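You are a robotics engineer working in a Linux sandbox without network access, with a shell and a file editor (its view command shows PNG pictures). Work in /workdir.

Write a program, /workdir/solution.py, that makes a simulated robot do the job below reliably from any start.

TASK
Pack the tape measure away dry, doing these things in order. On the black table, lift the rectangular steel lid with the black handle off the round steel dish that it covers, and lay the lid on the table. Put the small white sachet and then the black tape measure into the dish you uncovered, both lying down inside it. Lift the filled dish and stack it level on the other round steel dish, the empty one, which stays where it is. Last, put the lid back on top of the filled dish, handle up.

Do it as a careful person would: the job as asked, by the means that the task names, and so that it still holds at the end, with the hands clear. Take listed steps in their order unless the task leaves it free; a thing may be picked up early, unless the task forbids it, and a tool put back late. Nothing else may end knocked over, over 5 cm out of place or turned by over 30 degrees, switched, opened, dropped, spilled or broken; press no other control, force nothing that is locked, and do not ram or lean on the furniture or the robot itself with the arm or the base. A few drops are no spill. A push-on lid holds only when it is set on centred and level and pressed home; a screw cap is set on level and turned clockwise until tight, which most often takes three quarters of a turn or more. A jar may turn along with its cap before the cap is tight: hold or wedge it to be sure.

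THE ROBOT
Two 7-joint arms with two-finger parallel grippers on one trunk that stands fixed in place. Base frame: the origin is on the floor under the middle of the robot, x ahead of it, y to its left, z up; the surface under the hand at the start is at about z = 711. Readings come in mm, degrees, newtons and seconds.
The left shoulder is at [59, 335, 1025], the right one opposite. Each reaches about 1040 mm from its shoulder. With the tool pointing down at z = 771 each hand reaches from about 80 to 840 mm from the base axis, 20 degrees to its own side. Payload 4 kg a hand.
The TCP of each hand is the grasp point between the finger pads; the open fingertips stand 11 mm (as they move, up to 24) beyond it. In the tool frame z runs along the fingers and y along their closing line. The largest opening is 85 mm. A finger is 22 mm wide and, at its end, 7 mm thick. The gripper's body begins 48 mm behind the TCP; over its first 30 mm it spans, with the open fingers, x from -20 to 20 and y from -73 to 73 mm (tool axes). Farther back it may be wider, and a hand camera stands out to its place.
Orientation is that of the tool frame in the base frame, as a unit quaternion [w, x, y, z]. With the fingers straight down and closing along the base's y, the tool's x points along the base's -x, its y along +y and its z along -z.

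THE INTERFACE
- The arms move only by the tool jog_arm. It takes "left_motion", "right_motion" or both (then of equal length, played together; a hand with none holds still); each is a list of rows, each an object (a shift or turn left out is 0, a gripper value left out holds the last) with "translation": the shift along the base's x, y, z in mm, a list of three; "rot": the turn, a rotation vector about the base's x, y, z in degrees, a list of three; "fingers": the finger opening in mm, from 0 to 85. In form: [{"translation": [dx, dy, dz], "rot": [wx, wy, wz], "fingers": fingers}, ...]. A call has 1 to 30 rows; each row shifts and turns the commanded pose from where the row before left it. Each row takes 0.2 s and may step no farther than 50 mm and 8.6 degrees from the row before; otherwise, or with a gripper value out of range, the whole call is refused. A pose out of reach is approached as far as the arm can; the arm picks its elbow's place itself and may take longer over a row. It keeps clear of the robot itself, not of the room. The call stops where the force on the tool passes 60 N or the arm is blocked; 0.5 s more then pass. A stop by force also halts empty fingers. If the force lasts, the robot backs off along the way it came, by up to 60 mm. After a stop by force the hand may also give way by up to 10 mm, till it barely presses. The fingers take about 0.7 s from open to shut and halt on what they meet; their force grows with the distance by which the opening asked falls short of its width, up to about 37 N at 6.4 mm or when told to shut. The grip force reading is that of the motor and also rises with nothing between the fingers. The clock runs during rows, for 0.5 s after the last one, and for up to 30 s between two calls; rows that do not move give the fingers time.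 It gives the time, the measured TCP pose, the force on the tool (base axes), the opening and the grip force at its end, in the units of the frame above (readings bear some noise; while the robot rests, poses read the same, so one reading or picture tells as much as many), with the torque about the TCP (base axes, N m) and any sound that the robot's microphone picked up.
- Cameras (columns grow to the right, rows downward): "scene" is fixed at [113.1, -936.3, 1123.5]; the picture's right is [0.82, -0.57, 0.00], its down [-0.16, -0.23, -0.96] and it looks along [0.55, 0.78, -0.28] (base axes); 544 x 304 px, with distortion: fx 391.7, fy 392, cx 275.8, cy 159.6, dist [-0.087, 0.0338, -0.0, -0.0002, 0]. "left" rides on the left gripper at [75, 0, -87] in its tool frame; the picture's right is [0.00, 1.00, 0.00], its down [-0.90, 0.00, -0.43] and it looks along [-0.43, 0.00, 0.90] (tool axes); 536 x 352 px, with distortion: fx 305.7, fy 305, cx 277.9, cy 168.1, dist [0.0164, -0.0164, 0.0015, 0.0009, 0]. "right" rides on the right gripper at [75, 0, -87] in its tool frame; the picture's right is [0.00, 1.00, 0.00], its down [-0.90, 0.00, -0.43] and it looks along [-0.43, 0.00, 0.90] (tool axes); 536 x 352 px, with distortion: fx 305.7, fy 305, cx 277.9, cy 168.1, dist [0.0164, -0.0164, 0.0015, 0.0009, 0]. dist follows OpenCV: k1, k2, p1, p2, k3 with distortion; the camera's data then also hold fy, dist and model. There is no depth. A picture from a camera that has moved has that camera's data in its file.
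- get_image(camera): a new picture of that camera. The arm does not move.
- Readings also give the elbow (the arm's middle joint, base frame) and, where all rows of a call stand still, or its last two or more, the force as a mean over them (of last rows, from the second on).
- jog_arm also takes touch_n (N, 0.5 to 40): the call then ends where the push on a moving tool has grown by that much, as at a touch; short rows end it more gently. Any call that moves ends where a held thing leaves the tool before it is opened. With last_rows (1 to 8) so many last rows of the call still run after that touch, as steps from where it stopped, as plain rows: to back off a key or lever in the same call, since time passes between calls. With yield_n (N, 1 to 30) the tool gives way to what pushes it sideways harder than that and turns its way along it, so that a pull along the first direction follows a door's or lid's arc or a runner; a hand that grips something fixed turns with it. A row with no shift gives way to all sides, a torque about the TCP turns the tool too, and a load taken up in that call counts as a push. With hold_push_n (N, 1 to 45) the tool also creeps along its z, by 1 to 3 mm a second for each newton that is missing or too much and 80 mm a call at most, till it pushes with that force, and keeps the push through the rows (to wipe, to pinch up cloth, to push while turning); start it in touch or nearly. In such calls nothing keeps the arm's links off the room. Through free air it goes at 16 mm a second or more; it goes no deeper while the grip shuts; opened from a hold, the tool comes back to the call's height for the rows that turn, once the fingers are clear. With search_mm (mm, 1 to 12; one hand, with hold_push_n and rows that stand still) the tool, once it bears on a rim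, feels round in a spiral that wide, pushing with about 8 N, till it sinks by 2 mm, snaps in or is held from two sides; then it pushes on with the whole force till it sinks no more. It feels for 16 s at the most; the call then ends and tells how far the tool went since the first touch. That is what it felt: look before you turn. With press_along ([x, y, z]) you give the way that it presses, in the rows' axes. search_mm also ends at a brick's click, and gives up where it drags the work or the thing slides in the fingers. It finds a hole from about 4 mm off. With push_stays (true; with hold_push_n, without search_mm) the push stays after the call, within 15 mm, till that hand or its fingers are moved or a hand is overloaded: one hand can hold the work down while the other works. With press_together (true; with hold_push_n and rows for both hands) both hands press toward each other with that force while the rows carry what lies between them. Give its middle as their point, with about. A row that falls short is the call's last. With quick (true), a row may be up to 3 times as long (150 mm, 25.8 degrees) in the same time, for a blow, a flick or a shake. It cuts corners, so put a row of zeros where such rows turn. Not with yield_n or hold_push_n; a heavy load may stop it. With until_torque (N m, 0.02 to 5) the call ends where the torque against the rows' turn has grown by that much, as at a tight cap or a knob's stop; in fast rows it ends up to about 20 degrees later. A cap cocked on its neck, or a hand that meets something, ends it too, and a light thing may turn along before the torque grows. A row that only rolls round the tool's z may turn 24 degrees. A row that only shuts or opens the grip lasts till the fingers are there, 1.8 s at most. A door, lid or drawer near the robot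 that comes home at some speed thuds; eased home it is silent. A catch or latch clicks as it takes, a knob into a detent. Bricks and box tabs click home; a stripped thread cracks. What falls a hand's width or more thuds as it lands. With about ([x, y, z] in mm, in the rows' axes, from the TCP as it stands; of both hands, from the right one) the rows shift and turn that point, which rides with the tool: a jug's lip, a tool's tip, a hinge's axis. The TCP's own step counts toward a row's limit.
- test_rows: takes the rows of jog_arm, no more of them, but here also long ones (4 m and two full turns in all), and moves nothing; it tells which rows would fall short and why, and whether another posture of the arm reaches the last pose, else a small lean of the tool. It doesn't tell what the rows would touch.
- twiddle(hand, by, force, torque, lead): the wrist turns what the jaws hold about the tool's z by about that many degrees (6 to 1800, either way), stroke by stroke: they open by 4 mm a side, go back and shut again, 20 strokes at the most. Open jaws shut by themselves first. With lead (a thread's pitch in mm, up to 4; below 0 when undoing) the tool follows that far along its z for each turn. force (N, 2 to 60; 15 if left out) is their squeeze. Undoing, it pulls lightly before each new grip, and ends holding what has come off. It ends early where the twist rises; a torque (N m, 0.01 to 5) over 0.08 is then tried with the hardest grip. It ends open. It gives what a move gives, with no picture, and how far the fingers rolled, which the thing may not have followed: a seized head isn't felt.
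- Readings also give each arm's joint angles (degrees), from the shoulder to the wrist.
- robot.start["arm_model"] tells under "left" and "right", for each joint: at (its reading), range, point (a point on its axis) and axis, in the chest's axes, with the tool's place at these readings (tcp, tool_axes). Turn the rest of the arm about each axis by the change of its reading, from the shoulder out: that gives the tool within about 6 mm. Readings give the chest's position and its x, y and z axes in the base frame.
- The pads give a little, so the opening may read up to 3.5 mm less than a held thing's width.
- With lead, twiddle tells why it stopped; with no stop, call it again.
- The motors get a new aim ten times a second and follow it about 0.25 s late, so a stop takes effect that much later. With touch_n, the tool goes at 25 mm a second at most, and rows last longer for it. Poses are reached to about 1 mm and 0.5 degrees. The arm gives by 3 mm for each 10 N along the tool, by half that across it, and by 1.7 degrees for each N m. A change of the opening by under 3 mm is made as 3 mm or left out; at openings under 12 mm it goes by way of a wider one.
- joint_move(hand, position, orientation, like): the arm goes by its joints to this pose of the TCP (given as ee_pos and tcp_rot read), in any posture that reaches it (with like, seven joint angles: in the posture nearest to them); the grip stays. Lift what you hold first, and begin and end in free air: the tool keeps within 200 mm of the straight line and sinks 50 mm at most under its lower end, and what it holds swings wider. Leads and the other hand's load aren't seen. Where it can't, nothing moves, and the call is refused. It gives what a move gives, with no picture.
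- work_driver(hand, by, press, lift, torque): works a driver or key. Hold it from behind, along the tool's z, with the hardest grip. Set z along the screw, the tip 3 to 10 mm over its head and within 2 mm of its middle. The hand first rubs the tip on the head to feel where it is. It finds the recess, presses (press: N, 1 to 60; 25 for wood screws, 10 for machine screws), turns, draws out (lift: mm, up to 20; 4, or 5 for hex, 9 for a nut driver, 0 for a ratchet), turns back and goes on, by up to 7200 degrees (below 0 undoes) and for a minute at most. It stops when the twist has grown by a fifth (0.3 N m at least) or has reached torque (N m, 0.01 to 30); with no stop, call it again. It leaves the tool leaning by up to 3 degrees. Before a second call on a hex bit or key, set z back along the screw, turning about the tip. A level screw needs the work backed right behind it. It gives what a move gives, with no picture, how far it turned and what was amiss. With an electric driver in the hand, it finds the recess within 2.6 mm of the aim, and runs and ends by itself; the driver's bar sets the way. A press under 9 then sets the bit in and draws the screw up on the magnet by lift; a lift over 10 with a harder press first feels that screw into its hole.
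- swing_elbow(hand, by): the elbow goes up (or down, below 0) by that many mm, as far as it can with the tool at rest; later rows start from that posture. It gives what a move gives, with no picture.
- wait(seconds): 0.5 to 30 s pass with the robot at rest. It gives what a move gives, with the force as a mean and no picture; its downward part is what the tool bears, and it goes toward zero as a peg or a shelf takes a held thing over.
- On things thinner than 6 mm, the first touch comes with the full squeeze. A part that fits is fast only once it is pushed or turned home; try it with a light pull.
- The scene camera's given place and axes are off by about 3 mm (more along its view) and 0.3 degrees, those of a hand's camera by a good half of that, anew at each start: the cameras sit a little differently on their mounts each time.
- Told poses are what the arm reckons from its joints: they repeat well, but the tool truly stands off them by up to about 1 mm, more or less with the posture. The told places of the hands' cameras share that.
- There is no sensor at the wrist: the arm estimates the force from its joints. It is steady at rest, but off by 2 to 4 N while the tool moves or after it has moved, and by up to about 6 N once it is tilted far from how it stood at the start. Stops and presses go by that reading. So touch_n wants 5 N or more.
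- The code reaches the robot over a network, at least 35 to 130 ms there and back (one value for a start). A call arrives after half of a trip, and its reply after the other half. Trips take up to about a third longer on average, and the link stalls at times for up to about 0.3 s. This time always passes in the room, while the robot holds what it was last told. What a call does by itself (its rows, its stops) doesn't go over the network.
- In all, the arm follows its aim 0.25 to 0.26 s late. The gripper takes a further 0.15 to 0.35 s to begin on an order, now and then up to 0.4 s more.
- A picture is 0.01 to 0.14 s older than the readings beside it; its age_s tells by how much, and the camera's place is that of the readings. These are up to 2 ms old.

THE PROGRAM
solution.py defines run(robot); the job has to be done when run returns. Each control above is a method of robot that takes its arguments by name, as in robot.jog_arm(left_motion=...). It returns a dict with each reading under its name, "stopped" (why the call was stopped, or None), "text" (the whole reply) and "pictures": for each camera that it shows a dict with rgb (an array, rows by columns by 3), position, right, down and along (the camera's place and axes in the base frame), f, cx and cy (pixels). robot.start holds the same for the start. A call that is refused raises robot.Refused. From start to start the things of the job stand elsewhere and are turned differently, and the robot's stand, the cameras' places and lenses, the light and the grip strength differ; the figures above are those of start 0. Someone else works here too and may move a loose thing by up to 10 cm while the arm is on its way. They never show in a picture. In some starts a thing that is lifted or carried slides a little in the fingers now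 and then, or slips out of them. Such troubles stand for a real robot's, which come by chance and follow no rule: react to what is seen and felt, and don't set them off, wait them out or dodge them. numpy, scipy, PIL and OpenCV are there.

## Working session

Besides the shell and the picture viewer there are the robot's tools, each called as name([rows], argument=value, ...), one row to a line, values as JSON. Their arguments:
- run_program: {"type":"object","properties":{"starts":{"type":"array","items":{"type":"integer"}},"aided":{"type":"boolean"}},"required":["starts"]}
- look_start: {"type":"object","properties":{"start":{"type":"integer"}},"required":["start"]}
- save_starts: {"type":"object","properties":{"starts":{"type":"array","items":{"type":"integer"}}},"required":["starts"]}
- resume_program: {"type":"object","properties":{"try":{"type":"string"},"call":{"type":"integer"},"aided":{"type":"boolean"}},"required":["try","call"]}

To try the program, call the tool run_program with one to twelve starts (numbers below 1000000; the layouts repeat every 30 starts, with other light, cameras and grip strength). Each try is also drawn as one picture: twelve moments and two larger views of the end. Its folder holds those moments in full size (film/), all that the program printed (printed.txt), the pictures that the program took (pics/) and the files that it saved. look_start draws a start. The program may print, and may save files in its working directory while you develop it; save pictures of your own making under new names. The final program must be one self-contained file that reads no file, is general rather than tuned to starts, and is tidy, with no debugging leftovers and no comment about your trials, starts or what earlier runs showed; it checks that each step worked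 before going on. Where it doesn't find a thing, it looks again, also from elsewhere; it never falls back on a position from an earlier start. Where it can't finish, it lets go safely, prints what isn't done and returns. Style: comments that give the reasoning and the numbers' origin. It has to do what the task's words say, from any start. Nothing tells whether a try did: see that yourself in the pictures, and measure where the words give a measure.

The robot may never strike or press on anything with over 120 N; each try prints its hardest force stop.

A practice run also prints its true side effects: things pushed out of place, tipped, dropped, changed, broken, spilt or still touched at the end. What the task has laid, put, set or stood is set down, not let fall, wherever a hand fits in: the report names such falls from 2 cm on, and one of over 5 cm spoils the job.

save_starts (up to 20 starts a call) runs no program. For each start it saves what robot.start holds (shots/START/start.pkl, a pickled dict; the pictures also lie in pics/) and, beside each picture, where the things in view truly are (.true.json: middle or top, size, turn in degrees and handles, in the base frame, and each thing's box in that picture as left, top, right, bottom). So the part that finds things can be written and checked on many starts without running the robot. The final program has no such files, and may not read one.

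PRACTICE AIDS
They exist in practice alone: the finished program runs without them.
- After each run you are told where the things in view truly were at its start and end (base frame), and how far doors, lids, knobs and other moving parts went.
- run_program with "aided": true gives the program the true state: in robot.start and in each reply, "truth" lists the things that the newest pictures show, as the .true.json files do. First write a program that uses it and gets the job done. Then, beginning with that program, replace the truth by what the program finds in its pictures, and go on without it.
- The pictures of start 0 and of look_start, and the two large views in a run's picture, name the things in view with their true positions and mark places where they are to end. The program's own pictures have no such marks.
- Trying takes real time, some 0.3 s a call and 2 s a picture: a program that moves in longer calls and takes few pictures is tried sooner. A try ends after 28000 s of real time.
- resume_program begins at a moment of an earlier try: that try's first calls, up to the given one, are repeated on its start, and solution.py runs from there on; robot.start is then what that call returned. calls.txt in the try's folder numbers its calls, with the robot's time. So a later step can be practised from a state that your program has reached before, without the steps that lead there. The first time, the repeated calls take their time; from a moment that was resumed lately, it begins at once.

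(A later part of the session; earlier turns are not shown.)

run_program(starts=[103,106,118,95,102,117], aided=true)

```text
start 103: the program ran to its end; ended at 324 s after 243 calls; force stops 0; side effects: none; picture: runs/012_start103/film.png
truly, at the start (base frame, mm): parts bath lid middle [814.0, 36.0, 772.0], turned -90.0 degrees; black card table top [734.0, 166.0, 711.0], turned -90.0 degrees; desiccant sachet middle [435.0, 7.0, 713.0], turned 113.0 degrees; steel parts dish middle [814.0, 36.0, 732.0], turned -90.0 degrees; tape measure middle [857.0, 235.0, 728.0], turned -168.0 degrees; steel parts dish middle [611.0, -64.0, 732.0], turned -75.0 degrees; loom connector middle [522.0, 420.0, 802.0], turned to -1.1 degrees (shut -15.0, open 60.0); loom tail middle [477.0, 473.0, 800.0], turned to 0.0 degrees (shut -50.0, open 50.0); long bush bracket middle [368.0, 415.0, 768.0], turned to -0.0 degrees (shut 0.0, open 60.0); caliper slider middle [447.0, 247.0, 719.0], slid to 55.0 (shut 0.0, open 150.0); dial caliper middle [429.0, 255.0, 714.0], turned -170.0 degrees; caliper thumb wheel middle [417.0, 255.0, 715.0], turned to 573.0 degrees (shut -20.0, open 1600.0); caliper lock screw middle [437.0, 225.0, 716.0], turned to 0.0 degrees (shut 0.0, open 120.0); red test probe middle [600.0, -397.0, 722.0], turned 90.0 degrees; sway bar middle [582.0, 590.0, 757.0], turned -81.0 degrees; phone power key middle [674.0, 224.0, 717.0], slid to -0.0 (shut 0.0, open 1.0)
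truly, at the end (base frame, mm): parts bath lid middle [614.0, -66.0, 791.0], turned -90.0 degrees; black card table top [734.0, 166.0, 711.0], turned -90.0 degrees; steel parts dish middle [611.0, -64.0, 746.0], turned -89.0 degrees; steel parts dish middle [611.0, -64.0, 732.0], turned -75.0 degrees; loom tail middle [477.0, 473.0, 800.0], turned to 0.0 degrees (shut -50.0, open 50.0); loom connector middle [522.0, 420.0, 802.0], turned to -1.1 degrees (shut -15.0, open 60.0); long bush bracket middle [368.0, 415.0, 768.0], turned to -0.0 degrees (shut 0.0, open 60.0); caliper slider middle [447.0, 247.0, 719.0], slid to 55.0 (shut 0.0, open 150.0); dial caliper middle [429.0, 255.0, 714.0], turned -170.0 degrees; sway bar middle [582.0, 590.0, 757.0], turned -81.0 degrees; red test probe middle [600.0, -397.0, 722.0], turned 90.0 degrees; two-core probe lead middle [668.0, -558.0, 714.0]; blue bleed nipple cap middle [773.0, 570.0, 788.0], turned -81.0 degrees
truly, parts that move: loom connector turns from -15 (shut) to 60 (open) degrees: -1.1 at the start, -1.1 to -1.1 on the way, -1.1 at the end; loom tail turns from -50 (shut) to 50 (open) degrees: 0 at the start, 0 to 0 on the way, 0 at the end; long bush bracket turns from 0 (shut) to 60 (open) degrees: -0 at the start, -0 to -0 on the way, -0 at the end; caliper slider slides from 0 (shut) to 150 (open) mm: 55 at the start, 55 to 55 on the way, 55 at the end; caliper thumb wheel turns from -20 (shut) to 1600 (open) degrees: 573 at the start, 573 to 573 on the way, 573 at the end; caliper lock screw turns from 0 (shut) to 120 (open) degrees: 0 at the start, 0 to 0 on the way, 0 at the end; phone power key slides from 0 (shut) to 1 (open) mm: -0 at the start, -0 to -0 on the way, -0 at the end; phone volume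 key slides from 0 (shut) to 1 (open) mm: -0 at the start, -0 to -0 on the way, -0 at the end
Trouble: the sachet slipped out of the fingers.
Trouble: the dish slipped out of the fingers.
The tape measure is packed away.
bad 12 notfound 1 slid 0 pics 56

start 106: the program ran to its end; ended at 325 s after 227 calls; force stops 0; side effects: none; picture: runs/012_start106/film.png
truly, at the start (base frame, mm): parts bath lid middle [814.0, 36.0, 772.0], turned -90.0 degrees; black card table top [734.0, 166.0, 711.0], turned -90.0 degrees; desiccant sachet middle [545.0, 63.0, 713.0], turned 156.0 degrees; steel parts dish middle [814.0, 36.0, 732.0], turned -90.0 degrees; tape measure middle [856.0, 179.0, 728.0], turned 100.0 degrees; steel parts dish middle [457.0, -173.0, 732.0], turned -160.0 degrees; loom connector middle [522.0, 420.0, 802.0], turned to -1.1 degrees (shut -15.0, open 60.0); phone power key middle [674.0, 224.0, 717.0], slid to -0.0 (shut 0.0, open 1.0); caliper slider middle [447.0, 247.0, 719.0], slid to 55.0 (shut 0.0, open 150.0); phone volume key middle [701.0, 266.0, 717.0], slid to -0.0 (shut 0.0, open 1.0); loom tail middle [477.0, 473.0, 800.0], turned to 0.0 degrees (shut -50.0, open 50.0); dial caliper middle [429.0, 255.0, 714.0], turned -170.0 degrees; mobile phone middle [719.0, 221.0, 716.0], turned -123.0 degrees; sway bar middle [582.0, 590.0, 757.0], turned -81.0 degrees; long bush bracket middle [368.0, 415.0, 768.0], turned to -0.0 degrees (shut 0.0, open 60.0); red test probe middle [600.0, -397.0, 722.0], turned 90.0 degrees
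truly, at the end (base frame, mm): parts bath lid middle [455.0, -167.0, 791.0], turned -69.0 degrees; black card table top [734.0, 166.0, 711.0], turned -90.0 degrees; desiccant sachet middle [421.0, -164.0, 741.0], turned -102.0 degrees; steel parts dish middle [457.0, -171.0, 746.0], turned -113.0 degrees; tape measure middle [471.0, -159.0, 756.0], turned 2.0 degrees; steel parts dish middle [457.0, -171.0, 732.0], turned -160.0 degrees; loom tail middle [477.0, 473.0, 800.0], turned to 0.0 degrees (shut -50.0, open 50.0); loom connector middle [522.0, 420.0, 802.0], turned to -1.1 degrees (shut -15.0, open 60.0); long bush bracket middle [368.0, 415.0, 768.0], turned to -0.0 degrees (shut 0.0, open 60.0); caliper slider middle [447.0, 247.0, 719.0], slid to 55.0 (shut 0.0, open 150.0); dial caliper middle [429.0, 255.0, 714.0], turned -170.0 degrees; sway bar middle [582.0, 590.0, 757.0], turned -81.0 degrees; tape lock slide middle [469.0, -187.0, 753.0], slid to 0.0 (shut 0.0, open 6.0); red test probe middle [600.0, -397.0, 722.0], turned 90.0 degrees; tape hook middle [487.0, -182.0, 753.0], slid to -0.0 (shut 0.0, open 210.0); two-core probe lead middle [668.0, -558.0, 714.0]
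truly, parts that move: loom connector turns from -15 (shut) to 60 (open) degrees: -1.1 at the start, -1.1 to -1.1 on the way, -1.1 at the end; phone power key slides from 0 (shut) to 1 (open) mm: -0 at the start, -0 to -0 on the way, -0 at the end; caliper slider slides from 0 (shut) to 150 (open) mm: 55 at the start, 55 to 55 on the way, 55 at the end; phone volume key slides from 0 (shut) to 1 (open) mm: -0 at the start, -0 to -0 on the way, -0 at the end; loom tail turns from -50 (shut) to 50 (open) degrees: 0 at the start, 0 to 0 on the way, 0 at the end; long bush bracket turns from 0 (shut) to 60 (open) degrees: -0 at the start, -0 to -0 on the way, -0 at the end; caliper lock screw turns from 0 (shut) to 120 (open) degrees: 0 at the start, 0 to 0 on the way, 0 at the end; caliper thumb wheel turns from -20 (shut) to 1600 (open) degrees: 573 at the start, 573 to 573 on the way, 573 at the end
Trouble: the dish slipped out of the fingers.
Trouble: the dish slipped out of the fingers.
The tape measure is packed away.
bad 0 notfound 1 slid 0 pics 53

start 118: the program ran to its end; ended at 287 s after 184 calls; force stops 0; side effects: none; picture: runs/012_start118/film.png
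truly, at the start (base frame, mm): parts bath lid middle [536.0, 64.0, 772.0], turned 90.0 degrees; black card table top [616.0, -66.0, 711.0], turned 90.0 degrees; desiccant sachet middle [968.0, 103.0, 713.0], turned -84.0 degrees; steel parts dish middle [536.0, 64.0, 732.0], turned 90.0 degrees; tape measure middle [449.0, -65.0, 728.0], turned 23.0 degrees; steel parts dish middle [746.0, 217.0, 732.0], turned -178.0 degrees; tape lock slide middle [456.0, -92.0, 725.0], slid to 0.0 (shut 0.0, open 6.0); tape hook middle [472.0, -81.0, 725.0], slid to -0.0 (shut 0.0, open 210.0); mobile phone middle [632.0, -121.0, 716.0], turned 57.0 degrees; yellow square head middle [338.0, -190.0, 721.0], slid to -0.0 (shut -20.0, open 301.0); combination square middle [331.0, -40.0, 717.0], turned 76.0 degrees; test supply middle [513.0, 540.0, 763.0], turned 90.0 degrees; short bush bracket middle [327.0, -419.0, 780.0], turned to 0.0 degrees (shut 0.0, open 45.0); sway bar middle [769.0, -490.0, 757.0], turned 99.0 degrees; loom connector middle [828.0, -320.0, 802.0], turned to -1.1 degrees (shut -15.0, open 60.0); test supply power key middle [595.0, 576.0, 738.0], slid to -0.0 (shut 0.0, open 2.0)
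truly, at the end (base frame, mm): parts bath lid middle [743.0, 215.0, 790.0], turned -180.0 degrees; black card table top [616.0, -66.0, 711.0], turned 90.0 degrees; steel parts dish middle [742.0, 216.0, 746.0], turned 109.0 degrees; tape measure middle [740.0, 197.0, 756.0], turned 169.0 degrees; steel parts dish middle [741.0, 217.0, 732.0], turned -177.0 degrees; short bush bracket middle [327.0, -419.0, 780.0], turned to 0.0 degrees (shut 0.0, open 45.0); blue bleed nipple cap middle [577.0, -470.0, 788.0], turned 99.0 degrees; test supply middle [513.0, 540.0, 763.0], turned 90.0 degrees; test supply plug middle [367.0, 670.0, 811.0], turned 90.0 degrees; far sway bar arm middle [234.0, -543.0, 753.0], turned to -0.0 degrees (shut 0.0, open 25.0); yellow square head middle [338.0, -190.0, 721.0], slid to -0.0 (shut -20.0, open 301.0); test supply power key middle [595.0, 576.0, 738.0], slid to -0.0 (shut 0.0, open 2.0); sway bar middle [769.0, -490.0, 757.0], turned 99.0 degrees; red test probe middle [750.0, 497.0, 722.0], turned -90.0 degrees
truly, parts that move: tape lock slide slides from 0 (shut) to 6 (open) mm: 0 at the start, 0 to 0 on the way, 0 at the end; tape hook slides from 0 (shut) to 210 (open) mm: -0 at the start, -0 to -0 on the way, -0 at the end; yellow square head slides from -20 (shut) to 301 (open) mm: -0 at the start, -0 to -0 on the way, -0 at the end; short bush bracket turns from 0 (shut) to 45 (open) degrees: 0 at the start, 0 to 0 on the way, 0 at the end; loom connector turns from -15 (shut) to 60 (open) degrees: -1.1 at the start, -1.1 to -1.1 on the way, -1.1 at the end; test supply power key slides from 0 (shut) to 2 (open) mm: -0 at the start, -0 to -0 on the way, -0 at the end; far sway bar arm turns from 0 (shut) to 25 (open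) degrees: -0 at the start, -0 to -0 on the way, -0 at the end; square lock nut turns from 0 (shut) to 180 (open) degrees: 180 at the start, 180 to 180 on the way, 180 at the end
The tape measure is packed away.
bad 0 notfound 3 slid 0 pics 43

start 95: the program ran to its end; ended at 285 s after 197 calls; force stops 0; side effects: none; picture: runs/012_start95/film.png
truly, at the start (base frame, mm): parts bath lid middle [586.0, 114.0, 772.0], turned 90.0 degrees; black card table top [666.0, -16.0, 711.0], turned 90.0 degrees; desiccant sachet middle [811.0, 92.0, 713.0], turned 44.0 degrees; steel parts dish middle [586.0, 114.0, 732.0], turned 90.0 degrees; tape measure middle [482.0, -36.0, 728.0], turned -93.0 degrees; steel parts dish middle [946.0, 238.0, 732.0], turned -80.0 degrees; tape hook middle [457.0, -49.0, 725.0], slid to -0.0 (shut 0.0, open 210.0); tape lock slide middle [454.0, -31.0, 725.0], slid to 0.0 (shut 0.0, open 6.0); square lock nut middle [379.0, -128.0, 724.0], turned to 180.0 degrees (shut 0.0, open 180.0); yellow square head middle [388.0, -140.0, 721.0], slid to -0.0 (shut -20.0, open 301.0); combination square middle [381.0, 10.0, 717.0], turned 76.0 degrees; short bush bracket middle [377.0, -369.0, 780.0], turned to 0.0 degrees (shut 0.0, open 45.0); mobile phone middle [682.0, -71.0, 716.0], turned 57.0 degrees; test supply middle [563.0, 590.0, 763.0], turned 90.0 degrees
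truly, at the end (base frame, mm): parts bath lid middle [940.0, 242.0, 790.0], turned 160.0 degrees; black card table top [666.0, -16.0, 711.0], turned 90.0 degrees; steel parts dish middle [939.0, 238.0, 746.0], turned 62.0 degrees; tape measure middle [932.0, 217.0, 756.0], turned 153.0 degrees; steel parts dish middle [939.0, 238.0, 732.0], turned -80.0 degrees; short bush bracket middle [377.0, -369.0, 780.0], turned to 0.0 degrees (shut 0.0, open 45.0); blue bleed nipple cap middle [627.0, -420.0, 788.0], turned 99.0 degrees; far sway bar arm middle [284.0, -493.0, 753.0], turned to -0.0 degrees (shut 0.0, open 25.0); test supply middle [563.0, 590.0, 763.0], turned 90.0 degrees; yellow square head middle [388.0, -140.0, 721.0], slid to -0.0 (shut -20.0, open 301.0); square lock nut middle [379.0, -128.0, 724.0], turned to 180.0 degrees (shut 0.0, open 180.0); test supply cord middle [447.0, 693.0, 731.0]; sway bar middle [819.0, -440.0, 757.0], turned 99.0 degrees
truly, parts that move: tape hook slides from 0 (shut) to 210 (open) mm: -0 at the start, -0 to -0 on the way, -0 at the end; tape lock slide slides from 0 (shut) to 6 (open) mm: 0 at the start, 0 to 0 on the way, 0 at the end; square lock nut turns from 0 (shut) to 180 (open) degrees: 180 at the start, 180 to 180 on the way, 180 at the end; yellow square head slides from -20 (shut) to 301 (open) mm: -0 at the start, -0 to -0 on the way, -0 at the end; short bush bracket turns from 0 (shut) to 45 (open) degrees: 0 at the start, 0 to 0 on the way, 0 at the end; far sway bar arm turns from 0 (shut) to 25 (open) degrees: -0 at the start, -0 to -0 on the way, -0 at the end; phone power key slides from 0 (shut) to 1 (open) mm: -0 at the start, -0 to -0 on the way, -0 at the end; phone volume key slides from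 0 (shut) to 1 (open) mm: -0 at the start, -0 to -0 on the way, -0 at the end
The tape measure is packed away.
bad 0 notfound 2 slid 0 pics 49

start 102: the program ran to its end; ended at 289 s after 200 calls; force stops 0; side effects: none; picture: runs/012_start102/film.png
truly, at the start (base frame, mm): parts bath lid middle [636.0, 63.0, 772.0], turned 90.0 degrees; black card table top [716.0, -66.0, 711.0], turned 90.0 degrees; desiccant sachet middle [968.0, -29.0, 713.0], turned -160.0 degrees; steel parts dish middle [636.0, 63.0, 732.0], turned 90.0 degrees; tape measure middle [564.0, -102.0, 728.0], turned 25.0 degrees; steel parts dish middle [853.0, 269.0, 732.0], turned -19.0 degrees; tape lock slide middle [572.0, -129.0, 725.0], slid to 0.0 (shut 0.0, open 6.0); square lock nut middle [429.0, -179.0, 724.0], turned to 180.0 degrees (shut 0.0, open 180.0); yellow square head middle [438.0, -190.0, 721.0], slid to -0.0 (shut -20.0, open 301.0); tape hook middle [587.0, -118.0, 725.0], slid to -0.0 (shut 0.0, open 210.0); short bush bracket middle [427.0, -419.0, 780.0], turned to 0.0 degrees (shut 0.0, open 45.0); combination square middle [431.0, -40.0, 717.0], turned 76.0 degrees; mobile phone middle [731.0, -121.0, 716.0], turned 57.0 degrees; test supply middle [613.0, 540.0, 763.0], turned 90.0 degrees
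truly, at the end (base frame, mm): parts bath lid middle [853.0, 273.0, 790.0], turned 130.0 degrees; black card table top [716.0, -66.0, 711.0], turned 90.0 degrees; steel parts dish middle [853.0, 269.0, 746.0], turned 93.0 degrees; steel parts dish middle [853.0, 269.0, 732.0], turned -19.0 degrees; short bush bracket middle [427.0, -419.0, 780.0], turned to 0.0 degrees (shut 0.0, open 45.0); far sway bar arm middle [334.0, -544.0, 753.0], turned to -0.0 degrees (shut 0.0, open 25.0); test supply plug middle [467.0, 670.0, 811.0], turned 90.0 degrees; test supply middle [613.0, 540.0, 763.0], turned 90.0 degrees; blue bleed nipple cap middle [677.0, -470.0, 788.0], turned 99.0 degrees; yellow square head middle [438.0, -190.0, 721.0], slid to -0.0 (shut -20.0, open 301.0); test supply cord middle [497.0, 643.0, 731.0]; test supply power key middle [695.0, 576.0, 738.0], slid to -0.0 (shut 0.0, open 2.0)
truly, parts that move: tape lock slide slides from 0 (shut) to 6 (open) mm: 0 at the start, 0 to 0 on the way, 0 at the end; square lock nut turns from 0 (shut) to 180 (open) degrees: 180 at the start, 180 to 180 on the way, 180 at the end; yellow square head slides from -20 (shut) to 301 (open) mm: -0 at the start, -0 to -0 on the way, -0 at the end; tape hook slides from 0 (shut) to 210 (open) mm: -0 at the start, -0 to -0 on the way, -0 at the end; short bush bracket turns from 0 (shut) to 45 (open) degrees: 0 at the start, 0 to 0 on the way, 0 at the end; far sway bar arm turns from 0 (shut) to 25 (open) degrees: -0 at the start, -0 to -0 on the way, -0 at the end; test supply power key slides from 0 (shut) to 2 (open) mm: -0 at the start, -0 to -0 on the way, -0 at the end; loom connector turns from -15 (shut) to 60 (open) degrees: -1.1 at the start, -1.1 to -1.1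 on the way, -1.1 at the end
Trouble: the lid is no longer under the hand.
The tape measure is packed away.
bad 2 notfound 2 slid 0 pics 49

start 117: the program ran to its end; ended at 398 s after 254 calls; force stops 0; side effects: none; picture: runs/012_start117/film.png
truly, at the start (base frame, mm): parts bath lid middle [586.0, 114.0, 772.0], turned 90.0 degrees; black card table top [666.0, -16.0, 711.0], turned 90.0 degrees; desiccant sachet middle [701.0, 163.0, 713.0], turned 149.0 degrees; steel parts dish middle [586.0, 114.0, 732.0], turned 90.0 degrees; tape measure middle [545.0, -41.0, 728.0], turned -20.0 degrees; steel parts dish middle [942.0, 209.0, 732.0], turned 82.0 degrees; tape lock slide middle [532.0, -66.0, 725.0], slid to 0.0 (shut 0.0, open 6.0); tape hook middle [551.0, -68.0, 725.0], slid to -0.0 (shut 0.0, open 210.0); yellow square head middle [388.0, -140.0, 721.0], slid to 0.0 (shut -20.0, open 301.0); test supply middle [563.0, 590.0, 763.0], turned 90.0 degrees; mobile phone middle [682.0, -71.0, 716.0], turned 57.0 degrees; combination square middle [381.0, 10.0, 717.0], turned 76.0 degrees; short bush bracket middle [377.0, -369.0, 780.0], turned to 0.0 degrees (shut 0.0, open 45.0); test supply power key middle [645.0, 626.0, 738.0], slid to -0.0 (shut 0.0, open 2.0); red test probe middle [800.0, 547.0, 722.0], turned -90.0 degrees; sway bar middle [819.0, -440.0, 757.0], turned 99.0 degrees
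truly, at the end (base frame, mm): parts bath lid middle [946.0, 212.0, 794.0], turned -100.0 degrees; black card table top [666.0, -16.0, 711.0], turned 90.0 degrees; steel parts dish middle [942.0, 209.0, 746.0], turned 78.0 degrees; steel parts dish middle [942.0, 209.0, 732.0], turned 82.0 degrees; short bush bracket middle [377.0, -369.0, 780.0], turned to 0.0 degrees (shut 0.0, open 45.0); blue bleed nipple cap middle [627.0, -420.0, 788.0], turned 99.0 degrees; far sway bar arm middle [284.0, -493.0, 753.0], turned to -0.0 degrees (shut 0.0, open 25.0); test supply middle [563.0, 590.0, 763.0], turned 90.0 degrees; test supply plug middle [417.0, 720.0, 811.0], turned 90.0 degrees; yellow square head middle [388.0, -140.0, 721.0], slid to 0.0 (shut -20.0, open 301.0); test supply power key middle [645.0, 626.0, 738.0], slid to -0.0 (shut 0.0, open 2.0); sway bar middle [819.0, -440.0, 757.0], turned 99.0 degrees
truly, parts that move: tape lock slide slides from 0 (shut) to 6 (open) mm: 0 at the start, 0 to 0 on the way, 0 at the end; tape hook slides from 0 (shut) to 210 (open) mm: -0 at the start, -0 to -0 on the way, -0 at the end; yellow square head slides from -20 (shut) to 301 (open) mm: 0 at the start, 0 to 0 on the way, 0 at the end; short bush bracket turns from 0 (shut) to 45 (open) degrees: 0 at the start, 0 to 0 on the way, 0 at the end; test supply power key slides from 0 (shut) to 2 (open) mm: -0 at the start, -0 to -0 on the way, -0 at the end; far sway bar arm turns from 0 (shut) to 25 (open) degrees: -0 at the start, -0 to -0 on the way, -0 at the end; square lock nut turns from 0 (shut) to 180 (open) degrees: 180 at the start, 180 to 180 on the way, 180 at the end; phone power key slides from 0 (shut) to 1 (open) mm: -0 at the start, -0 to -0 on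 the way, -0 at the end
The tape measure is packed away.
bad 0 notfound 7 slid 0 pics 62
```

```bash
cd /workdir; cat dev/lg.sh; cut -c1-190 runs/012_start103/log.txt | sed -n '8,200p'
```

```text
#!/bin/bash
# lg.sh run from_pic to_pic
awk -v a="$2" -v b="${3:-999}" '/^#/{n=substr($1,2)+0} n>=a && n<=b' /workdir/runs/$1/log.txt | sed -E 's/\[ +/[/g; s/ +/ /g; s/ \]/]/g; s/\. / /g; s/\.\]/]/g; s/lean\[-?0 -?0\] //; s/transfer://; s/ [0-9.]+s$//' | cut -c1-210
   loc spare [0, 1, 2, 3, 4, 5] ok [617.4 -65.6 711. ] y0 lean[0. 0.] s0.94 err[ 6.4 -1.6  0. ] dyaw0 ttilt0 1.1s
   loc sachet [0, 1, 2, 3, 4, 5] ok [436.9   6.2 711. ] y112 lean[0. 0.] s0.91 err[ 1.9 -0.8  0. ] dyaw-1 ttilt0 3.8s
   loc tape [0, 1, 2, 3, 4, 5] ok [857.9 231.4 711. ] y190 lean[0. 0.] s0.80 err[ 0.9 -3.6 -0.5] dyaw-2 ttilt0 8.6s
   plan lid l c5.3 pick[812.  36. 797. -90.  -0.  21.] place[ 435. -128.  755.  -90.   -0.   21.] goal[ 438. -128.  711.   90.    4.] 0.3s
#6 t78 uncover/transfer:lid/reach_for l [785.  36. 866. -90.  -0.  21.] w31.5
   loc lid  ok [811.9  36.3 753. ] y90 lean[0. 0.] s0.91 err[-2.1  0.3  0. ] dyaw-0 ttilt0 moved3 0.4s
   feel() -> None at [809.8  36.5 796.3] F[1.3 1.5 0.3] w31.5
#7 t83 uncover/transfer:lid/pick l [810.  36. 796. -90.   0.  21.] w31.5
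   near lid s0.99 err[-2.1  0.3  0. ] dyaw-0 ttilt0
#8 t86 uncover/transfer:lid/deliver/carry l [810.  36. 815. -90.  -0.  21.] w8.8
   held  tilt0 s0.88/t1 s0.88/t1 err[-3.1 -0.2  0.1] dyaw-0 ttilt0 g26
#9 t88 uncover/transfer:lid/deliver/carry l [716.  -5. 814. -90.   0.  21.] w8.8
   held  tilt0 s0.71/t1 s0.71/t1 err[-2.9 -0.  -0.5] dyaw-0 ttilt0 g27
#10 t90 uncover/transfer:lid/deliver/carry l [624. -46. 815. -90.   0.  21.] w8.8
   held  tilt0 s0.85/t1 s0.86/t1 err[-3.1  0.3  0.2] dyaw-0 ttilt0 g27
#11 t92 uncover/transfer:lid/deliver/carry l [529. -88. 816. -90.   0.  21.] w8.8
   held  tilt0 s0.72/t1 s0.72/t1 err[-2.7  0.3 -0.3] dyaw-0 ttilt0 g27
#12 t94 uncover/transfer:lid/deliver/carry l [ 436. -127.  814.  -90.   -0.   21.] w8.8
   held  tilt0 s0.86/t1 s0.86/t1 err[-2.9  0.8  0.5] dyaw-0 ttilt0 g26
   loc dish  ok [801.   27.3 711. ] y0 lean[0. 0.] s0.69 err[-13.   -8.7   0. ] dyaw0 ttilt0 BAD moved14 0.1s
#13 t95 uncover/transfer:lid/deliver/carry l [ 436. -128.  814.  -90.   -0.   21.] w8.8
   held  tilt0 s0.86/t1 s0.86/t1 err[-3.1  0.3  0.3] dyaw-0 ttilt0 g27
#14 t96 uncover/transfer:lid/deliver/carry l [ 436. -128.  815.  -90.   -0.   21.] w8.8
   held  tilt0 s0.84/t1 s0.84/t1 err[-3.1  0.1  0.1] dyaw-0 ttilt0 g27
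   loc dish  ok [801.3  27.6 711. ] y0 lean[0. 0.] s0.68 err[-12.7  -8.4   0. ] dyaw0 ttilt0 BAD moved0 0.1s
   feel() -> 9.9 at [ 436.1 -128.3  754.7] F[ 0.7 -0.4 -0.9] w8.8
#15 t108 review/seek:lid/look_near l [ 438. -132.  910.  -90.    5.   -0.] w84.8
   loc lid  ok [ 439.  -128.7  711. ] y90 lean[0. 0.] s1.00 err[-2.   0.3  0. ] dyaw-1 ttilt0 moved1 0.4s
#16 t112 pack/review/seek:dish/look_near l [786.  87. 859. -75.  25.  -0.] w84.8
   loc dish  ok [812.4  35.6 711. ] y0 lean[0. 0.] s0.86 err[-1.6 -0.4  0. ] dyaw0 ttilt0 moved14 0.2s
#17 t116 pack/review/seek:sachet/look_near l [436.  65. 859. -90.  25.   0.] w84.8
   loc sachet  ok [432.7   6.8 711. ] y113 lean[0. 0.] s0.78 err[-2.3 -0.2  0. ] dyaw0 ttilt0 moved4 0.3s
   plan sachet r c4.2 pick[433.   6. 736. 113.  18.   0.] place[781.  17. 750.  30.  18.   0.] goal[782.  18. 725.  30.   0.] 0.3s
#18 t125 pack/transfer:sachet/reach_for r [441. -17. 807. 113.  18.   0.] w60.5
   loc sachet  ok [434.7   8.3 711. ] y113 lean[0. 0.] s0.89 err[-0.3  1.3  0. ] dyaw-0 ttilt0 moved2 0.3s
   feel() -> None at [434.8   7.3 735.5] F[ 0.2 -1.  -0.4] w60.5
   feel() -> 12.1 at [434.8   7.3 732.5] F[-0.2 -0.5 -0.2] w60.5
#19 t133 pack/transfer:sachet/pick r [435.   7. 737. 113.  18.  -0.] w60.5
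   near sachet s0.89 err[-0.3  1.3  0. ] dyaw-0 ttilt0
#20 t136 pack/transfer:sachet/deliver/carry r [435.   7. 797. 113.  18.  -0.] w39.9
   held  tilt0  err[ 0.   1.3 -0.4] dyaw-0 ttilt0 g18
   STOP jog_arm stopped in row 11 (right hand): the held thing left the tool; the commanded pose is now the measured one
   TROUBLE the right hand did not arrive: stopped in row 11 (right hand): the held thing left the tool; the commanded pose is now the measured one
   TROUBLE the sachet slipped out of the fingers
#21 t144 review/seek:dish/look_near r [783. -17. 858.  60.  25.   0.] w85.3
   loc dish  ok [815.4  37.3 711. ] y0 lean[0. 0.] s0.90 err[1.4 1.3 0. ] dyaw0 ttilt0 moved3 0.2s
#22 t147 review/seek:sachet/look_near r [637. -36. 919.  60.  25.  -0.] w85.3
   loc sachet  ok [647.3  31.8 711. ] y53 lean[0. 0.] s0.89 err[1.3 1.8 0. ] dyaw0 ttilt180 BAD moved26 0.2s
#23 t150 pack/review/seek:dish/look_near r [786. -14. 859.  60.  25.   0.] w85.3
   loc dish  ok [815.4  37.4 711. ] y0 lean[0. 0.] s0.91 err[1.4 1.4 0. ] dyaw0 ttilt0 moved0 0.2s
#24 t153 pack/review/seek:sachet/look_near r [616. -21. 859.  60.  25.  -0.] w85.3
   loc sachet  ok [646.7  31.6 711. ] y54 lean[0. 0.] s0.92 err[0.7 1.6 0. ] dyaw1 ttilt180 BAD moved1 0.3s
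   plan sachet l c1.8 pick[ 647.   33.  736. -119.   18.    0.] place[797.  69. 750. -53.  18.   0.] goal[798.  68. 725. 120.   0.] 0.3s
#25 t162 pack/transfer:sachet/reach_for l [ 659.   53.  808. -119.   18.    0.] w60.1
   loc sachet  ok [643.7  31.6 711. ] y53 lean[0. 0.] s0.88 err[-2.3  1.6  0. ] dyaw0 ttilt180 BAD moved3 0.4s
   feel() -> None at [643.6  33.5 737. ] F[ 1.7  0.5 -0.5] w60.1
   feel() -> 11.6 at [644.7  33.1 732. ] F[1.5 0.1 1. ] w60.1
#26 t170 pack/transfer:sachet/pick l [ 644.   33.  737. -119.   18.    0.] w60.1
   near sachet s0.93 err[-2.3  1.6  0. ] dyaw0 ttilt180 BAD
#27 t173 pack/transfer:sachet/deliver/carry l [ 644.   33.  797. -119.   18.   -0.] w40.7
   held  tilt0  err[ 1.4  0.3 -0.6] dyaw-2 ttilt180 BAD g18
#28 t176 pack/transfer:sachet/deliver/carry l [796.  69. 797. -53.  18.   0.] w40.7
   held  tilt0  err[-0.6  1.8 -0.5] dyaw-1 ttilt180 BAD g18
   loc dish  ok [812.5  35.4 711. ] y0 lean[0. 0.] s0.78 err[-1.5 -0.6  0. ] dyaw0 ttilt0 moved4 0.1s
   feel() -> 9.7 at [797.2  69.2 750. ] F[2.3 1.1 1.5] w40.7
#29 t187 review/seek:dish/look_near l [782.  87. 859. -60.  25.   0.] w85.3
   loc dish  ok [812.8  35.6 711. ] y0 lean[0. 0.] s0.85 err[-1.2 -0.4  0. ] dyaw0 ttilt0 moved0 0.2s
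   loc sachet  ok [796.7  64.7 725. ] y120 lean[0. 0.] s0.67 err[-1.3 -1.3  0. ] dyaw-2 ttilt180 BAD moved4 0.2s
#30 t190 pack/review/seek:tape/look_near l [815. 275. 859. -45.  25.   0.] w85.3
   loc tape  ok [855.9 231.4 711. ] y194 lean[0. 0.] s0.86 err[-1.1 -3.6 -0.5] dyaw2 ttilt0 moved2 0.2s
   plan tape l c3.3 pick[853. 234. 747. -81.  19.  15.] place[821.  17. 761. -65.  19.  15.] goal[824.  16. 725. 210.   0.] 0.1s
#31 t194 pack/transfer:tape/reach_for l [829. 255. 813. -81.  19.  15.] w78.3
   loc tape  ok [855.4 231.7 711. ] y192 lean[0. 0.] s0.82 err[-1.6 -3.3 -0.5] dyaw-0 ttilt0 moved1 0.2s
   feel() -> None at [852.6 234.1 746.2] F[1.2 0.4 0.4] w78.3
#32 t199 pack/transfer:tape/pick l [853. 234. 746. -83.  19.  14.] w78.3
   near tape s0.88 err[-1.6 -3.3 -0.5] dyaw-0 ttilt0
#33 t202 pack/transfer:tape/deliver/carry l [853. 235. 805. -83.  19.  15.] w58.8
   held  tilt0 s0.90/t2 s0.90/t3 err[-1.6 -3.1 -0.4] dyaw-0 ttilt0 g27
#34 t205 pack/transfer:tape/deliver/carry l [821.  18. 808. -65.  19.  15.] w58.8
   held  tilt0 s0.91/t3 s0.92/t4 err[-0.3 -2.8  0.1] dyaw-1 ttilt0 g26
   loc dish  ok [813.1  35.2 711. ] y0 lean[0. 0.] s0.81 err[-0.9 -0.8  0. ] dyaw0 ttilt0 moved1 0.2s
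   feel() -> 10.1 at [820.9  17.7 760.8] F[0.6 0.5 1.5] w58.8
#35 t218 review/seek:dish/look_near l [782.  88. 860. -60.  25.  -0.] w85.3
   loc dish  ok [812.6  35.4 711. ] y0 lean[0. 0.] s0.90 err[-1.4 -0.6  0. ] dyaw0 ttilt0 moved1 0.2s
   loc tape  ok [824.4  16.2 725. ] y211 lean[0. 0.] s0.97 err[-0.6 -2.8 -0.5] dyaw0 ttilt0 moved1 0.3s
#36 t221 stack/seek:spare/look_near l [587. -14. 859. -60.  25.   0.] w85.3
   loc spare  ok [609.3 -64.7 711. ] y0 lean[0. 0.] s0.88 err[-1.7 -0.7  0. ] dyaw0 ttilt0 moved8 0.3s
   plan dish r c4.4 pick[776. -27. 751. -30.  -0.  22.] place[ 585. -133.  765.  -20.   -0.   22.] goal[609. -65. 725.  10.   0.] 0.0s
#37 t234 stack/transfer:dish/reach_for r [762. -52. 821. -30.   0.  22.] w20.4
   loc dish  ok [814.4  34.7 711. ] y0 lean[0. 0.] s0.78 err[ 0.4 -1.3  0. ] dyaw0 ttilt0 moved2 0.2s
   feel() -> None at [779.1 -27.3 751.6] F[-1.5 -1.7 -0.3] w20.4
#38 t239 stack/transfer:dish/pick r [779. -27. 752. -30.   0.  22.] w20.4
   near dish s0.81 err[ 0.4 -1.3  0. ] dyaw0 ttilt0
   STOP jog_arm stopped in row 3 (right hand): the held thing left the tool; the commanded pose is now the measured one
   TROUBLE the right hand did not arrive: stopped in row 3 (right hand): the held thing left the tool; the commanded pose is now the measured one
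   TROUBLE the dish slipped out of the fingers
#39 t248 review/seek:dish/look_near r [766.  16. 923. -30.  15.  15.] w85.3
   loc tape  ok [822.6  23.4 725. ] y210 lean[0. 0.] s0.97 err[ 2.6 -1.6 -0.5] dyaw1 ttilt0 moved14 0.3s
   loc sachet  ok [798.2  64.6 725. ] y122 lean[0. 0.] s0.63 err[ 1.2 -0.4  0. ] dyaw0 ttilt180 BAD moved8 0.2s
   loc dish  ok [809.1  29.  711. ] y0 lean[0. 0.] s0.93 err[ 2.1 -0.   0. ] dyaw0 ttilt0 moved9 0.7s
   loc tape  ok [822.6  23.4 725. ] y210 lean[0. 0.] s0.97 err[ 2.6 -1.6 -0.5] dyaw1 ttilt0 moved0 0.3s
   loc sachet  ok [798.1  64.6 725. ] y122 lean[0. 0.] s0.63 err[ 1.1 -0.4  0. ] dyaw0 ttilt180 BAD moved0 0.2s
#40 t252 stack/seek:spare/look_near r [580. -48. 866. -30.  15.   0.] w85.3
   loc spare  ok [612.9 -64.1 711. ] y0 lean[0. 0.] s0.87 err[ 1.9 -0.1  0. ] dyaw0 ttilt0 moved4 0.3s
   plan dish r c5.0 pick[784. -39. 751. -20.  -0.  22.] place[ 588. -132.  765.  -20.   -0.   22.] goal[613. -64. 725.   0.   0.] 0.0s
#41 t255 stack/transfer:dish/reach_for r [776. -66. 822. -20.  -0.  22.] w19.9
   loc dish  ok [807.8  27.5 711. ] y0 lean[0. 0.] s0.76 err[ 0.8 -1.5  0. ] dyaw0 ttilt0 moved2 0.3s
   feel() -> None at [781.8 -40.6 751.2] F[-0.4 -0.5 -1.1] w19.9
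#42 t260 stack/transfer:dish/pick r [782. -41. 751. -20.  -0.  22.] w19.9
   near dish s0.80 err[ 0.8 -1.5  0. ] dyaw0 ttilt0
#43 t263 stack/transfer:dish/deliver/carry r [781. -40. 811. -20.   0.  22.] w5.2
   held  tilt0 s0.79/t1 s0.79/t1 err[ 0.5 -0.6 -0.6] dyaw0 ttilt1 g25
#44 t264 stack/transfer:dish/deliver/carry r [743. -60. 812. -20.   0.  22.] w5.2
   held  tilt0 s0.78/t2 s0.78/t2 err[ 0.3 -0.9 -1.5] dyaw-0 ttilt1 g25
#45 t266 stack/transfer:dish/deliver/carry r [703. -77. 810. -20.  -0.  22.] w5.2
   held  tilt0 s0.76/t1 s0.76/t1 err[ 0.3 -1.1  0.2] dyaw0 ttilt1 g25
#46 t267 stack/transfer:dish/deliver/carry r [665. -95. 811. -20.  -0.  22.] w5.2
   held  tilt0 s0.75/t2 s0.73/t1 err[-0.1 -0.9 -0.6] dyaw0 ttilt1 g25
#47 t268 stack/transfer:dish/deliver/carry r [ 626. -113.  811.  -20.    0.   22.] w5.2
   held  tilt0 s0.73/t1 s0.73/t1 err[ 0.6 -0.7 -1. ] dyaw-0 ttilt1 g26
#48 t269 stack/transfer:dish/deliver/carry r [ 586. -131.  811.  -19.   -0.   22.] w5.2
   held  tilt0 s0.74/t2 s0.77/t2 err[ 1.  -0.1 -0.7] dyaw0 ttilt2 g25
   loc spare  ok [612.5 -64.3 711. ] y0 lean[0. 0.] s0.57 err[ 1.5 -0.3  0. ] dyaw0 ttilt0 moved0 0.2s
   feel() -> 23.2 at [ 586.1 -131.4  778.1] F[-1.3 -0.7 -2.9] w5.2
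#49 t280 review/seek:dish/look_near r [554. -48. 887. -15.  25.   0.] w85.3
   loc dish  ok [612.5 -64.3 725. ] y0 lean[0. 0.] s0.90 err[ 1.5 -0.3  0. ] dyaw0 ttilt0 moved1 0.3s
   loc tape  ok [626.7 -69.5 739. ] y208 lean[0. 0.] s0.96 err[ 1.7 -1.5 -0.5] dyaw1 ttilt0 moved1 0.8s
   loc sachet  ok [602.8 -28.2 739. ] y121 lean[0. 0.] s0.69 err[ 0.8 -0.2  0. ] dyaw1 ttilt180 BAD moved1 0.4s
   plan lid l c0.0 pick[ 439. -129.  752.  -90.   -0.    0.] place[613. -64. 812. -90.  -0.   0.] goal[613. -64. 771.  90.   0.] 0.0s
#50 t297 cover/transfer:lid/reach_for l [ 438. -129.  827.  -90.    0.    0.] w31.9
   loc lid  ok [ 439. -128.  711.] y90 lean[0. 0.] s0.99 err[-2.  1.  0.] dyaw-1 ttilt0 moved1 0.6s
   feel() -> None at [ 439.  -128.2  752.2] F[-0.3  0.6  0.3] w31.9
#51 t302 cover/transfer:lid/pick l [ 439. -128.  752.  -90.    0.   -0.] w31.9
   near lid s1.00 err[-2.  1.  0.] dyaw-1 ttilt0
#52 t306 cover/transfer:lid/deliver/carry l [ 438. -128.  832.  -90.    0.   -0.] w8.8
   held  tilt0 s0.93/t0 s0.93/t0 err[0. 1. 1.] dyaw0 ttilt0 g26
#53 t308 cover/transfer:lid/deliver/carry l [526. -96. 830. -90.   0.  -0.] w8.8
   held  tilt0 s0.93/t0 s0.92/t1 err[-0.5  0.8 -0.2] dyaw0 ttilt0 g27
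#54 t309 cover/transfer:lid/deliver/carry l [613. -64. 832. -90.   0.   0.] w8.8
   held  tilt0 s0.94/t1 s0.94/t0 err[-0.2  1.2 -0. ] dyaw-0 ttilt0 g27
   loc dish  NOTFOUND [612.5 -64.3 725. ] y0 lean[0. 0.] s0.90 err[ 1.5 -0.3  0. ] dyaw0 ttilt0 moved0 0.2s
   feel() -> 11.2 at [613.2 -65.1 813.7] F[ 1.   0.6 -0.5] w8.8
#55 t319 review/seek:lid/look_near l [614.  -0. 960. -90.  25.  -0.] w85.3
   loc lid  ok [611.9 -66.1 771. ] y90 lean[0. 0.] s1.00 err[-2.1 -0.1 -1. ] dyaw0 ttilt0 moved2 0.5s
```

```bash
cd /workdir; dev/lg.sh 012_start106 28 46; echo ------; dev/lg.sh 012_start117 0 100 | grep -E -B1 'NOTF|TROUBLE|plan|feel|STOP' | cut -c1-170 | tail -90
```

```text
#28 t200 stack/dish/pick r [775 -27 752 -30 0 22] w19.7
 near dish s0.82 err[-2.6 -2 0] dyaw0 ttilt0
 STOP jog_arm stopped in row 3 (right hand): the held thing left the tool; the commanded pose is now the measured one
 TROUBLE the right hand did not arrive: stopped in row 3 (right hand): the held thing left the tool; the commanded pose is now the measured one
 TROUBLE the dish slipped out of the fingers
#29 t209 review/seek:dish/look_near r [762 15 922 -30 15 15] w85.2
 loc tape ok [806.8 25.2 725] y67 s0.93 err[-3.2 0.2 -0.5] dyaw-1 ttilt0 moved11
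 loc sachet ok [771.1 52.9 725] y241 s0.68 err[-0.9 -1.1 0] dyaw-0 ttilt0 moved5
 loc dish ok [800.7 30.2 711] y0 s0.92 err[-1.3 -1.8 0] dyaw0 ttilt0 moved11
 loc tape ok [806.8 25.2 725] y67 s0.93 err[-3.2 0.2 -0.5] dyaw-1 ttilt0 moved0
 loc sachet ok [771.2 53 725] y241 s0.68 err[-0.8 -1 0] dyaw0 ttilt0 moved0
#30 t215 stack/seek:spare/look_near r [427 -159 867 -30 15 0] w85.2
 loc spare ok [454.8 -174.5 711] y0 s0.87 err[-2.2 -1.5 0] dyaw0 ttilt0 moved2
 plan dish r c4.8 pick[776 -38 751 -20 -0 22] place[455 -247 765 -0 -0 22] goal[455 -175 725 20 0]
#31 t219 stack/dish/reach_for r [766 -64 820 -20 0 22] w19.9
 loc dish ok [799.9 28.8 711] y0 s0.81 err[-2.1 -3.2 0] dyaw0 ttilt0 moved2
 feel() -> None at [775.3 -39.2 750.7] F[-2.2 0 -1.2] w19.9
#32 t224 stack/dish/pick r [775 -39 751 -20 -0 22] w19.9
 near dish s0.79 err[-2.1 -3.2 0] dyaw0 ttilt0
 TROUBLE the dish slipped out of the fingers
#33 t232 review/seek:dish/look_near r [758 -4 921 -15 15 15] w85.2
 loc tape ok [794 31.8 725] y38 s0.94 err[-3 -0.2 -0.5] dyaw-0 ttilt0 moved27
 loc sachet ok [755.8 -4 725] y292 s0.59 err[-1.2 -1 0] dyaw0 ttilt0 moved37
 loc dish ok [790.9 10.2 711] y0 s0.94 err[-2.1 -1.8 0] dyaw0 ttilt0 moved19
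 loc tape ok [793.9 31.7 725] y38 s0.94 err[-3.1 -0.3 -0.5] dyaw-0 ttilt0 moved0
 loc sachet ok [755.9 -4.1 725] y292 s0.60 err[-1.1 -1.1 0] dyaw-0 ttilt0 moved0
#34 t238 stack/seek:spare/look_near r [422 -166 866 -15 15 0] w85.2
 loc spare ok [454.6 -174.7 711] y0 s0.88 err[-2.4 -1.7 0] dyaw0 ttilt0 moved0
 plan dish l c4.4 pick[755 73 751 30 -0 -22] place[467 -103 765 -10 -0 -22] goal[455 -175 725 320 0]
#35 t257 stack/dish/reach_for l [741 97 820 30 0 -22] w20.4
 loc dish ok [789.9 11.8 711] y0 s0.74 err[-3.1 -0.2 0] dyaw0 ttilt0 moved2
 feel() -> None at [753.6 73.7 750.8] F[1.8 -0.5 2.1] w20.4
#36 t262 stack/dish/pick l [754 74 751 30 0 -22] w20.4
 near dish s0.75 err[-3.1 -0.2 0] dyaw0 ttilt0
#37 t265 stack/dish/deliver/carry l [754 74 811 30 0 -22] w4.3
 held tilt0 s0.66/t1 s0.66/t1 err[-4 -1.3 -0.4] dyaw-0 ttilt1 g21
#38 t267 stack/dish/deliver/carry l [717 52 812 25 -0 -22] w4.3
 held tilt0 s0.65/t1 s0.65/t1 err[-4.7 -1.5 1] dyaw0 ttilt1 g22
#39 t268 stack/dish/deliver/carry l [682 30 810 21 1 -22] w4.3
 held tilt1 s0.67/t1 s0.68/t1 err[-4.4 -0.7 -0.2] dyaw0 ttilt1 g21
#40 t271 stack/dish/deliver/carry l [646 7 810 15 0 -22] w4.3
 held tilt0 s0.68/t0 s0.68/t0 err[-4.5 -0.7 0] dyaw-0 ttilt0 g21
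#41 t272 stack/dish/deliver/carry l [610 -14 811 11 0 -22] w4.3
 held tilt0 s0.62/t1 s0.62/t1 err[-4.4 0.5 0.6] dyaw0 ttilt1 g21
#42 t274 stack/dish/deliver/carry l [574 -37 810 5 -0 -22] w4.3
 held tilt0 s0.59/t0 s0.59/t1 err[-4.1 0.7 0.3] dyaw-0 ttilt1 g21
#43 t276 stack/dish/deliver/carry l [537 -61 811 0 0 -22] w4.3
 held tilt0 s0.51/t3 s0.56/t5 err[-4.6 0.8 0.6] dyaw0 ttilt1 g21
#44 t277 stack/dish/deliver/carry l [502 -81 811 -4 0 -22] w4.3
 held tilt0 s0.58/t4 s0.62/t3 err[-5 0.8 -0.1] dyaw0 ttilt1 g22
#45 t279 stack/dish/deliver/carry l [467 -105 811 -10 -0 -22] w4.3
 held tilt0 s0.65/t1 s0.65/t1 err[-4 1.1 0.3] dyaw-0 ttilt1 g22
 loc spare ok [455 -171.3 711] y0 s0.61 err[-2 1.7 0] dyaw0 ttilt0 moved3
 feel() -> 19.8 at [466.5 -105.1 774.8] F[0.5 -1 0.2] w4.3
#46 t290 review/seek:dish/look_near l [435 -127 885 -15 15 -15] w85.2
 loc dish ok [454.5 -168.7 725] y-40 s0.75 err[-2.5 2.3 0] dyaw0 ttilt0 moved7
 loc tape ok [469.1 -155.6 739] y1 s0.92 err[-1.9 3.4 -0.5] dyaw-1 ttilt0 moved2
 loc sachet ok [417.4 -162.3 739] y259 s0.73 err[-3.6 1.7 0] dyaw1 ttilt0 moved5
 plan lid r c0.0 pick[649 -113 752 105 -0 0] place[455 -169 812 110 -0 0] goal[455 -169 771 110 0]
------
 loc tape [0, 1, 2, 3, 4, 5] ok [549.2 -39.8 711] y342 s0.84 err[4.2 1.2 -0.5] dyaw2 ttilt0
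 plan lid l c4.7 pick[585 115 794 -90 -0 0] place[694 304 752 0 -0 0] goal[694 304 711 180 4]
--
 loc lid ok [587.2 114.1 753] y90 s0.99 err[1.2 0.1 0] dyaw-0 ttilt0 moved2
 feel() -> None at [587.2 113.2 794.2] F[-1.6 0.6 0.2] w32.4
--
 held tilt0 s0.87/t0 s0.87/t0 err[-1.7 -1 -0.3] dyaw-1 ttilt0 g21
 loc dish NOTFOUND [587.2 114.1 711] y0 s0.00 err[1.2 0.1 0] dyaw0 ttilt0 moved0
 feel() -> 9.8 at [663.3 304.4 751.9] F[-0.1 2.5 0.6] w8.8
--
 loc sachet ok [700.5 163.6 711] y149 s0.89 err[-0.5 0.6 0] dyaw-0 ttilt0 moved2
 plan sachet l c2.3 pick[701 164 734 59 0 0] place[600 138 748 60 0 0] goal[600 138 725 150 0]
--
 loc sachet ok [699.3 160.9 711] y148 s0.75 err[-1.7 -2.1 0] dyaw-1 ttilt0 moved3
 feel() -> None at [699.1 161.3 734.8] F[-1.1 -0.6 1.2] w60.4
 feel() -> 11.9 at [699.5 161 730.1] F[-0.4 0.8 2.7] w60.4
--
 loc dish ok [585.3 111.9 711] y0 s0.60 err[-0.7 -2.1 0] dyaw0 ttilt0 moved2
 feel() -> 10.0 at [571.5 90.1 748.5] F[-1.5 0.5 1.3] w32.0
--
 loc tape ok [545 -39.7 711] y341 s0.86 err[0 1.3 -0.5] dyaw1 ttilt0 moved4
 plan tape l c5.4 pick[547 -40 745 -102 -0 -14] place[574 95 759 -23 -0 -14] goal[574 93 725 60 1]
--
 loc tape ok [547.4 -38.3 711] y341 s0.85 err[2.4 2.7 -0.5] dyaw1 ttilt0 moved3
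 feel() -> None at [550.3 -38.1 745.1] F[-0.5 1.3 1.2] w78.0
--
 loc dish ok [587.1 114.5 711] y0 s0.72 err[1.1 0.5 0] dyaw0 ttilt0 moved2
 feel() -> 14.7 at [574 95.9 764.6] F[-2.4 1.5 1.4] w59.2
--
 loc spare ok [941.7 210.3 711] y0 s0.75 err[-0.3 1.3 0] dyaw0 ttilt0 moved1
 plan dish l c5.7 pick[515 101 751 -80 -0 22] place[869 210 765 -90 -0 22] goal[942 210 725 350 0]
--
 loc dish ok [588 112.9 711] y0 s0.71 err[2 -1.1 0] dyaw0 ttilt0 moved2
 feel() -> None at [516.6 100.6 752] F[-1.4 2.5 1.5] w19.6
--
 loc spare ok [941.8 209 711] y0 s0.54 err[-0.2 -0 0] dyaw0 ttilt0 moved1
 feel() -> 21.8 at [868.5 209.8 778.1] F[-0.3 0.2 -1.7] w5.2
--
 loc tape ok [929.6 191.5 746.6] y409 s0.90 err[1.6 1.5 0.1] dyaw-0 ttilt4 moved8
 loc sachet NOTFOUND [921.2 192.1 746.4] y140 lean[2.9 2.8] s0.73 err[-2.7 -1 4.4] dyaw1 ttilt4 moved0
#39 t242 review/seek:sachet/look_near l [857 222 890 -60 25 15] w85.2
 loc sachet NOTFOUND [921.2 192.1 746.4] y140 lean[2.9 2.8] s0.73 err[-2.7 -1 4.4] dyaw1 ttilt4 moved0
#40 t245 review/seek:sachet/look_near l [834 343 909 -60 55 0] w85.2
 loc sachet NOTFOUND [921.2 192.1 746.4] y140 lean[2.9 2.8] s0.73 err[-2.7 -1 4.4] dyaw1 ttilt4 moved0
--
#46 t280 review/seek:sachet/survey r [790 -110 1030 0 33 -0] w85.2
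 loc sachet [41, 42, 43, 44, 45, 46] NOTFOUND [921.2 192.1 746.4] y140 lean[2.9 2.8] s0.73 err[-2.7 -1 4.4] dyaw1 ttilt4 moved0
--
#52 t325 review/seek:sachet/survey r [720 -40 1030 0 33 0] w85.2
 loc sachet [47, 48, 49, 50, 51, 52] NOTFOUND [921.2 192.1 746.4] y140 lean[2.9 2.8] s0.73 err[-2.7 -1 4.4] dyaw1 ttilt4 moved0
 TROUBLE the sachet is not to be seen
--
 loc dish ok [940.2 209.3 725] y-10 s0.77 err[-1.8 0.3 0] dyaw0 ttilt0 moved6
 plan lid l c2.9 pick[663 310 756 0 -0 -35] place[936 210 816 80 -0 -35] goal[940 209 771 260 0]
--
 loc lid ok [662.3 306.5 711] y180 s0.98 err[-1.7 1.5 0] dyaw0 ttilt0 moved1
 feel() -> None at [662.5 309.9 755.8] F[-2.5 -1.4 0.5] w31.6
--
 held tilt0 s0.75/t4 s0.75/t4 err[-4.9 -0.5 0.3] dyaw-0 ttilt0 g20
 loc dish NOTFOUND [940.2 209.3 725] y-10 s0.77 err[-1.8 0.3 0] dyaw0 ttilt0 moved0
 feel() -> 15.2 at [937.4 210.2 820.9] F[-1.1 2.9 0.2] w8.8
```

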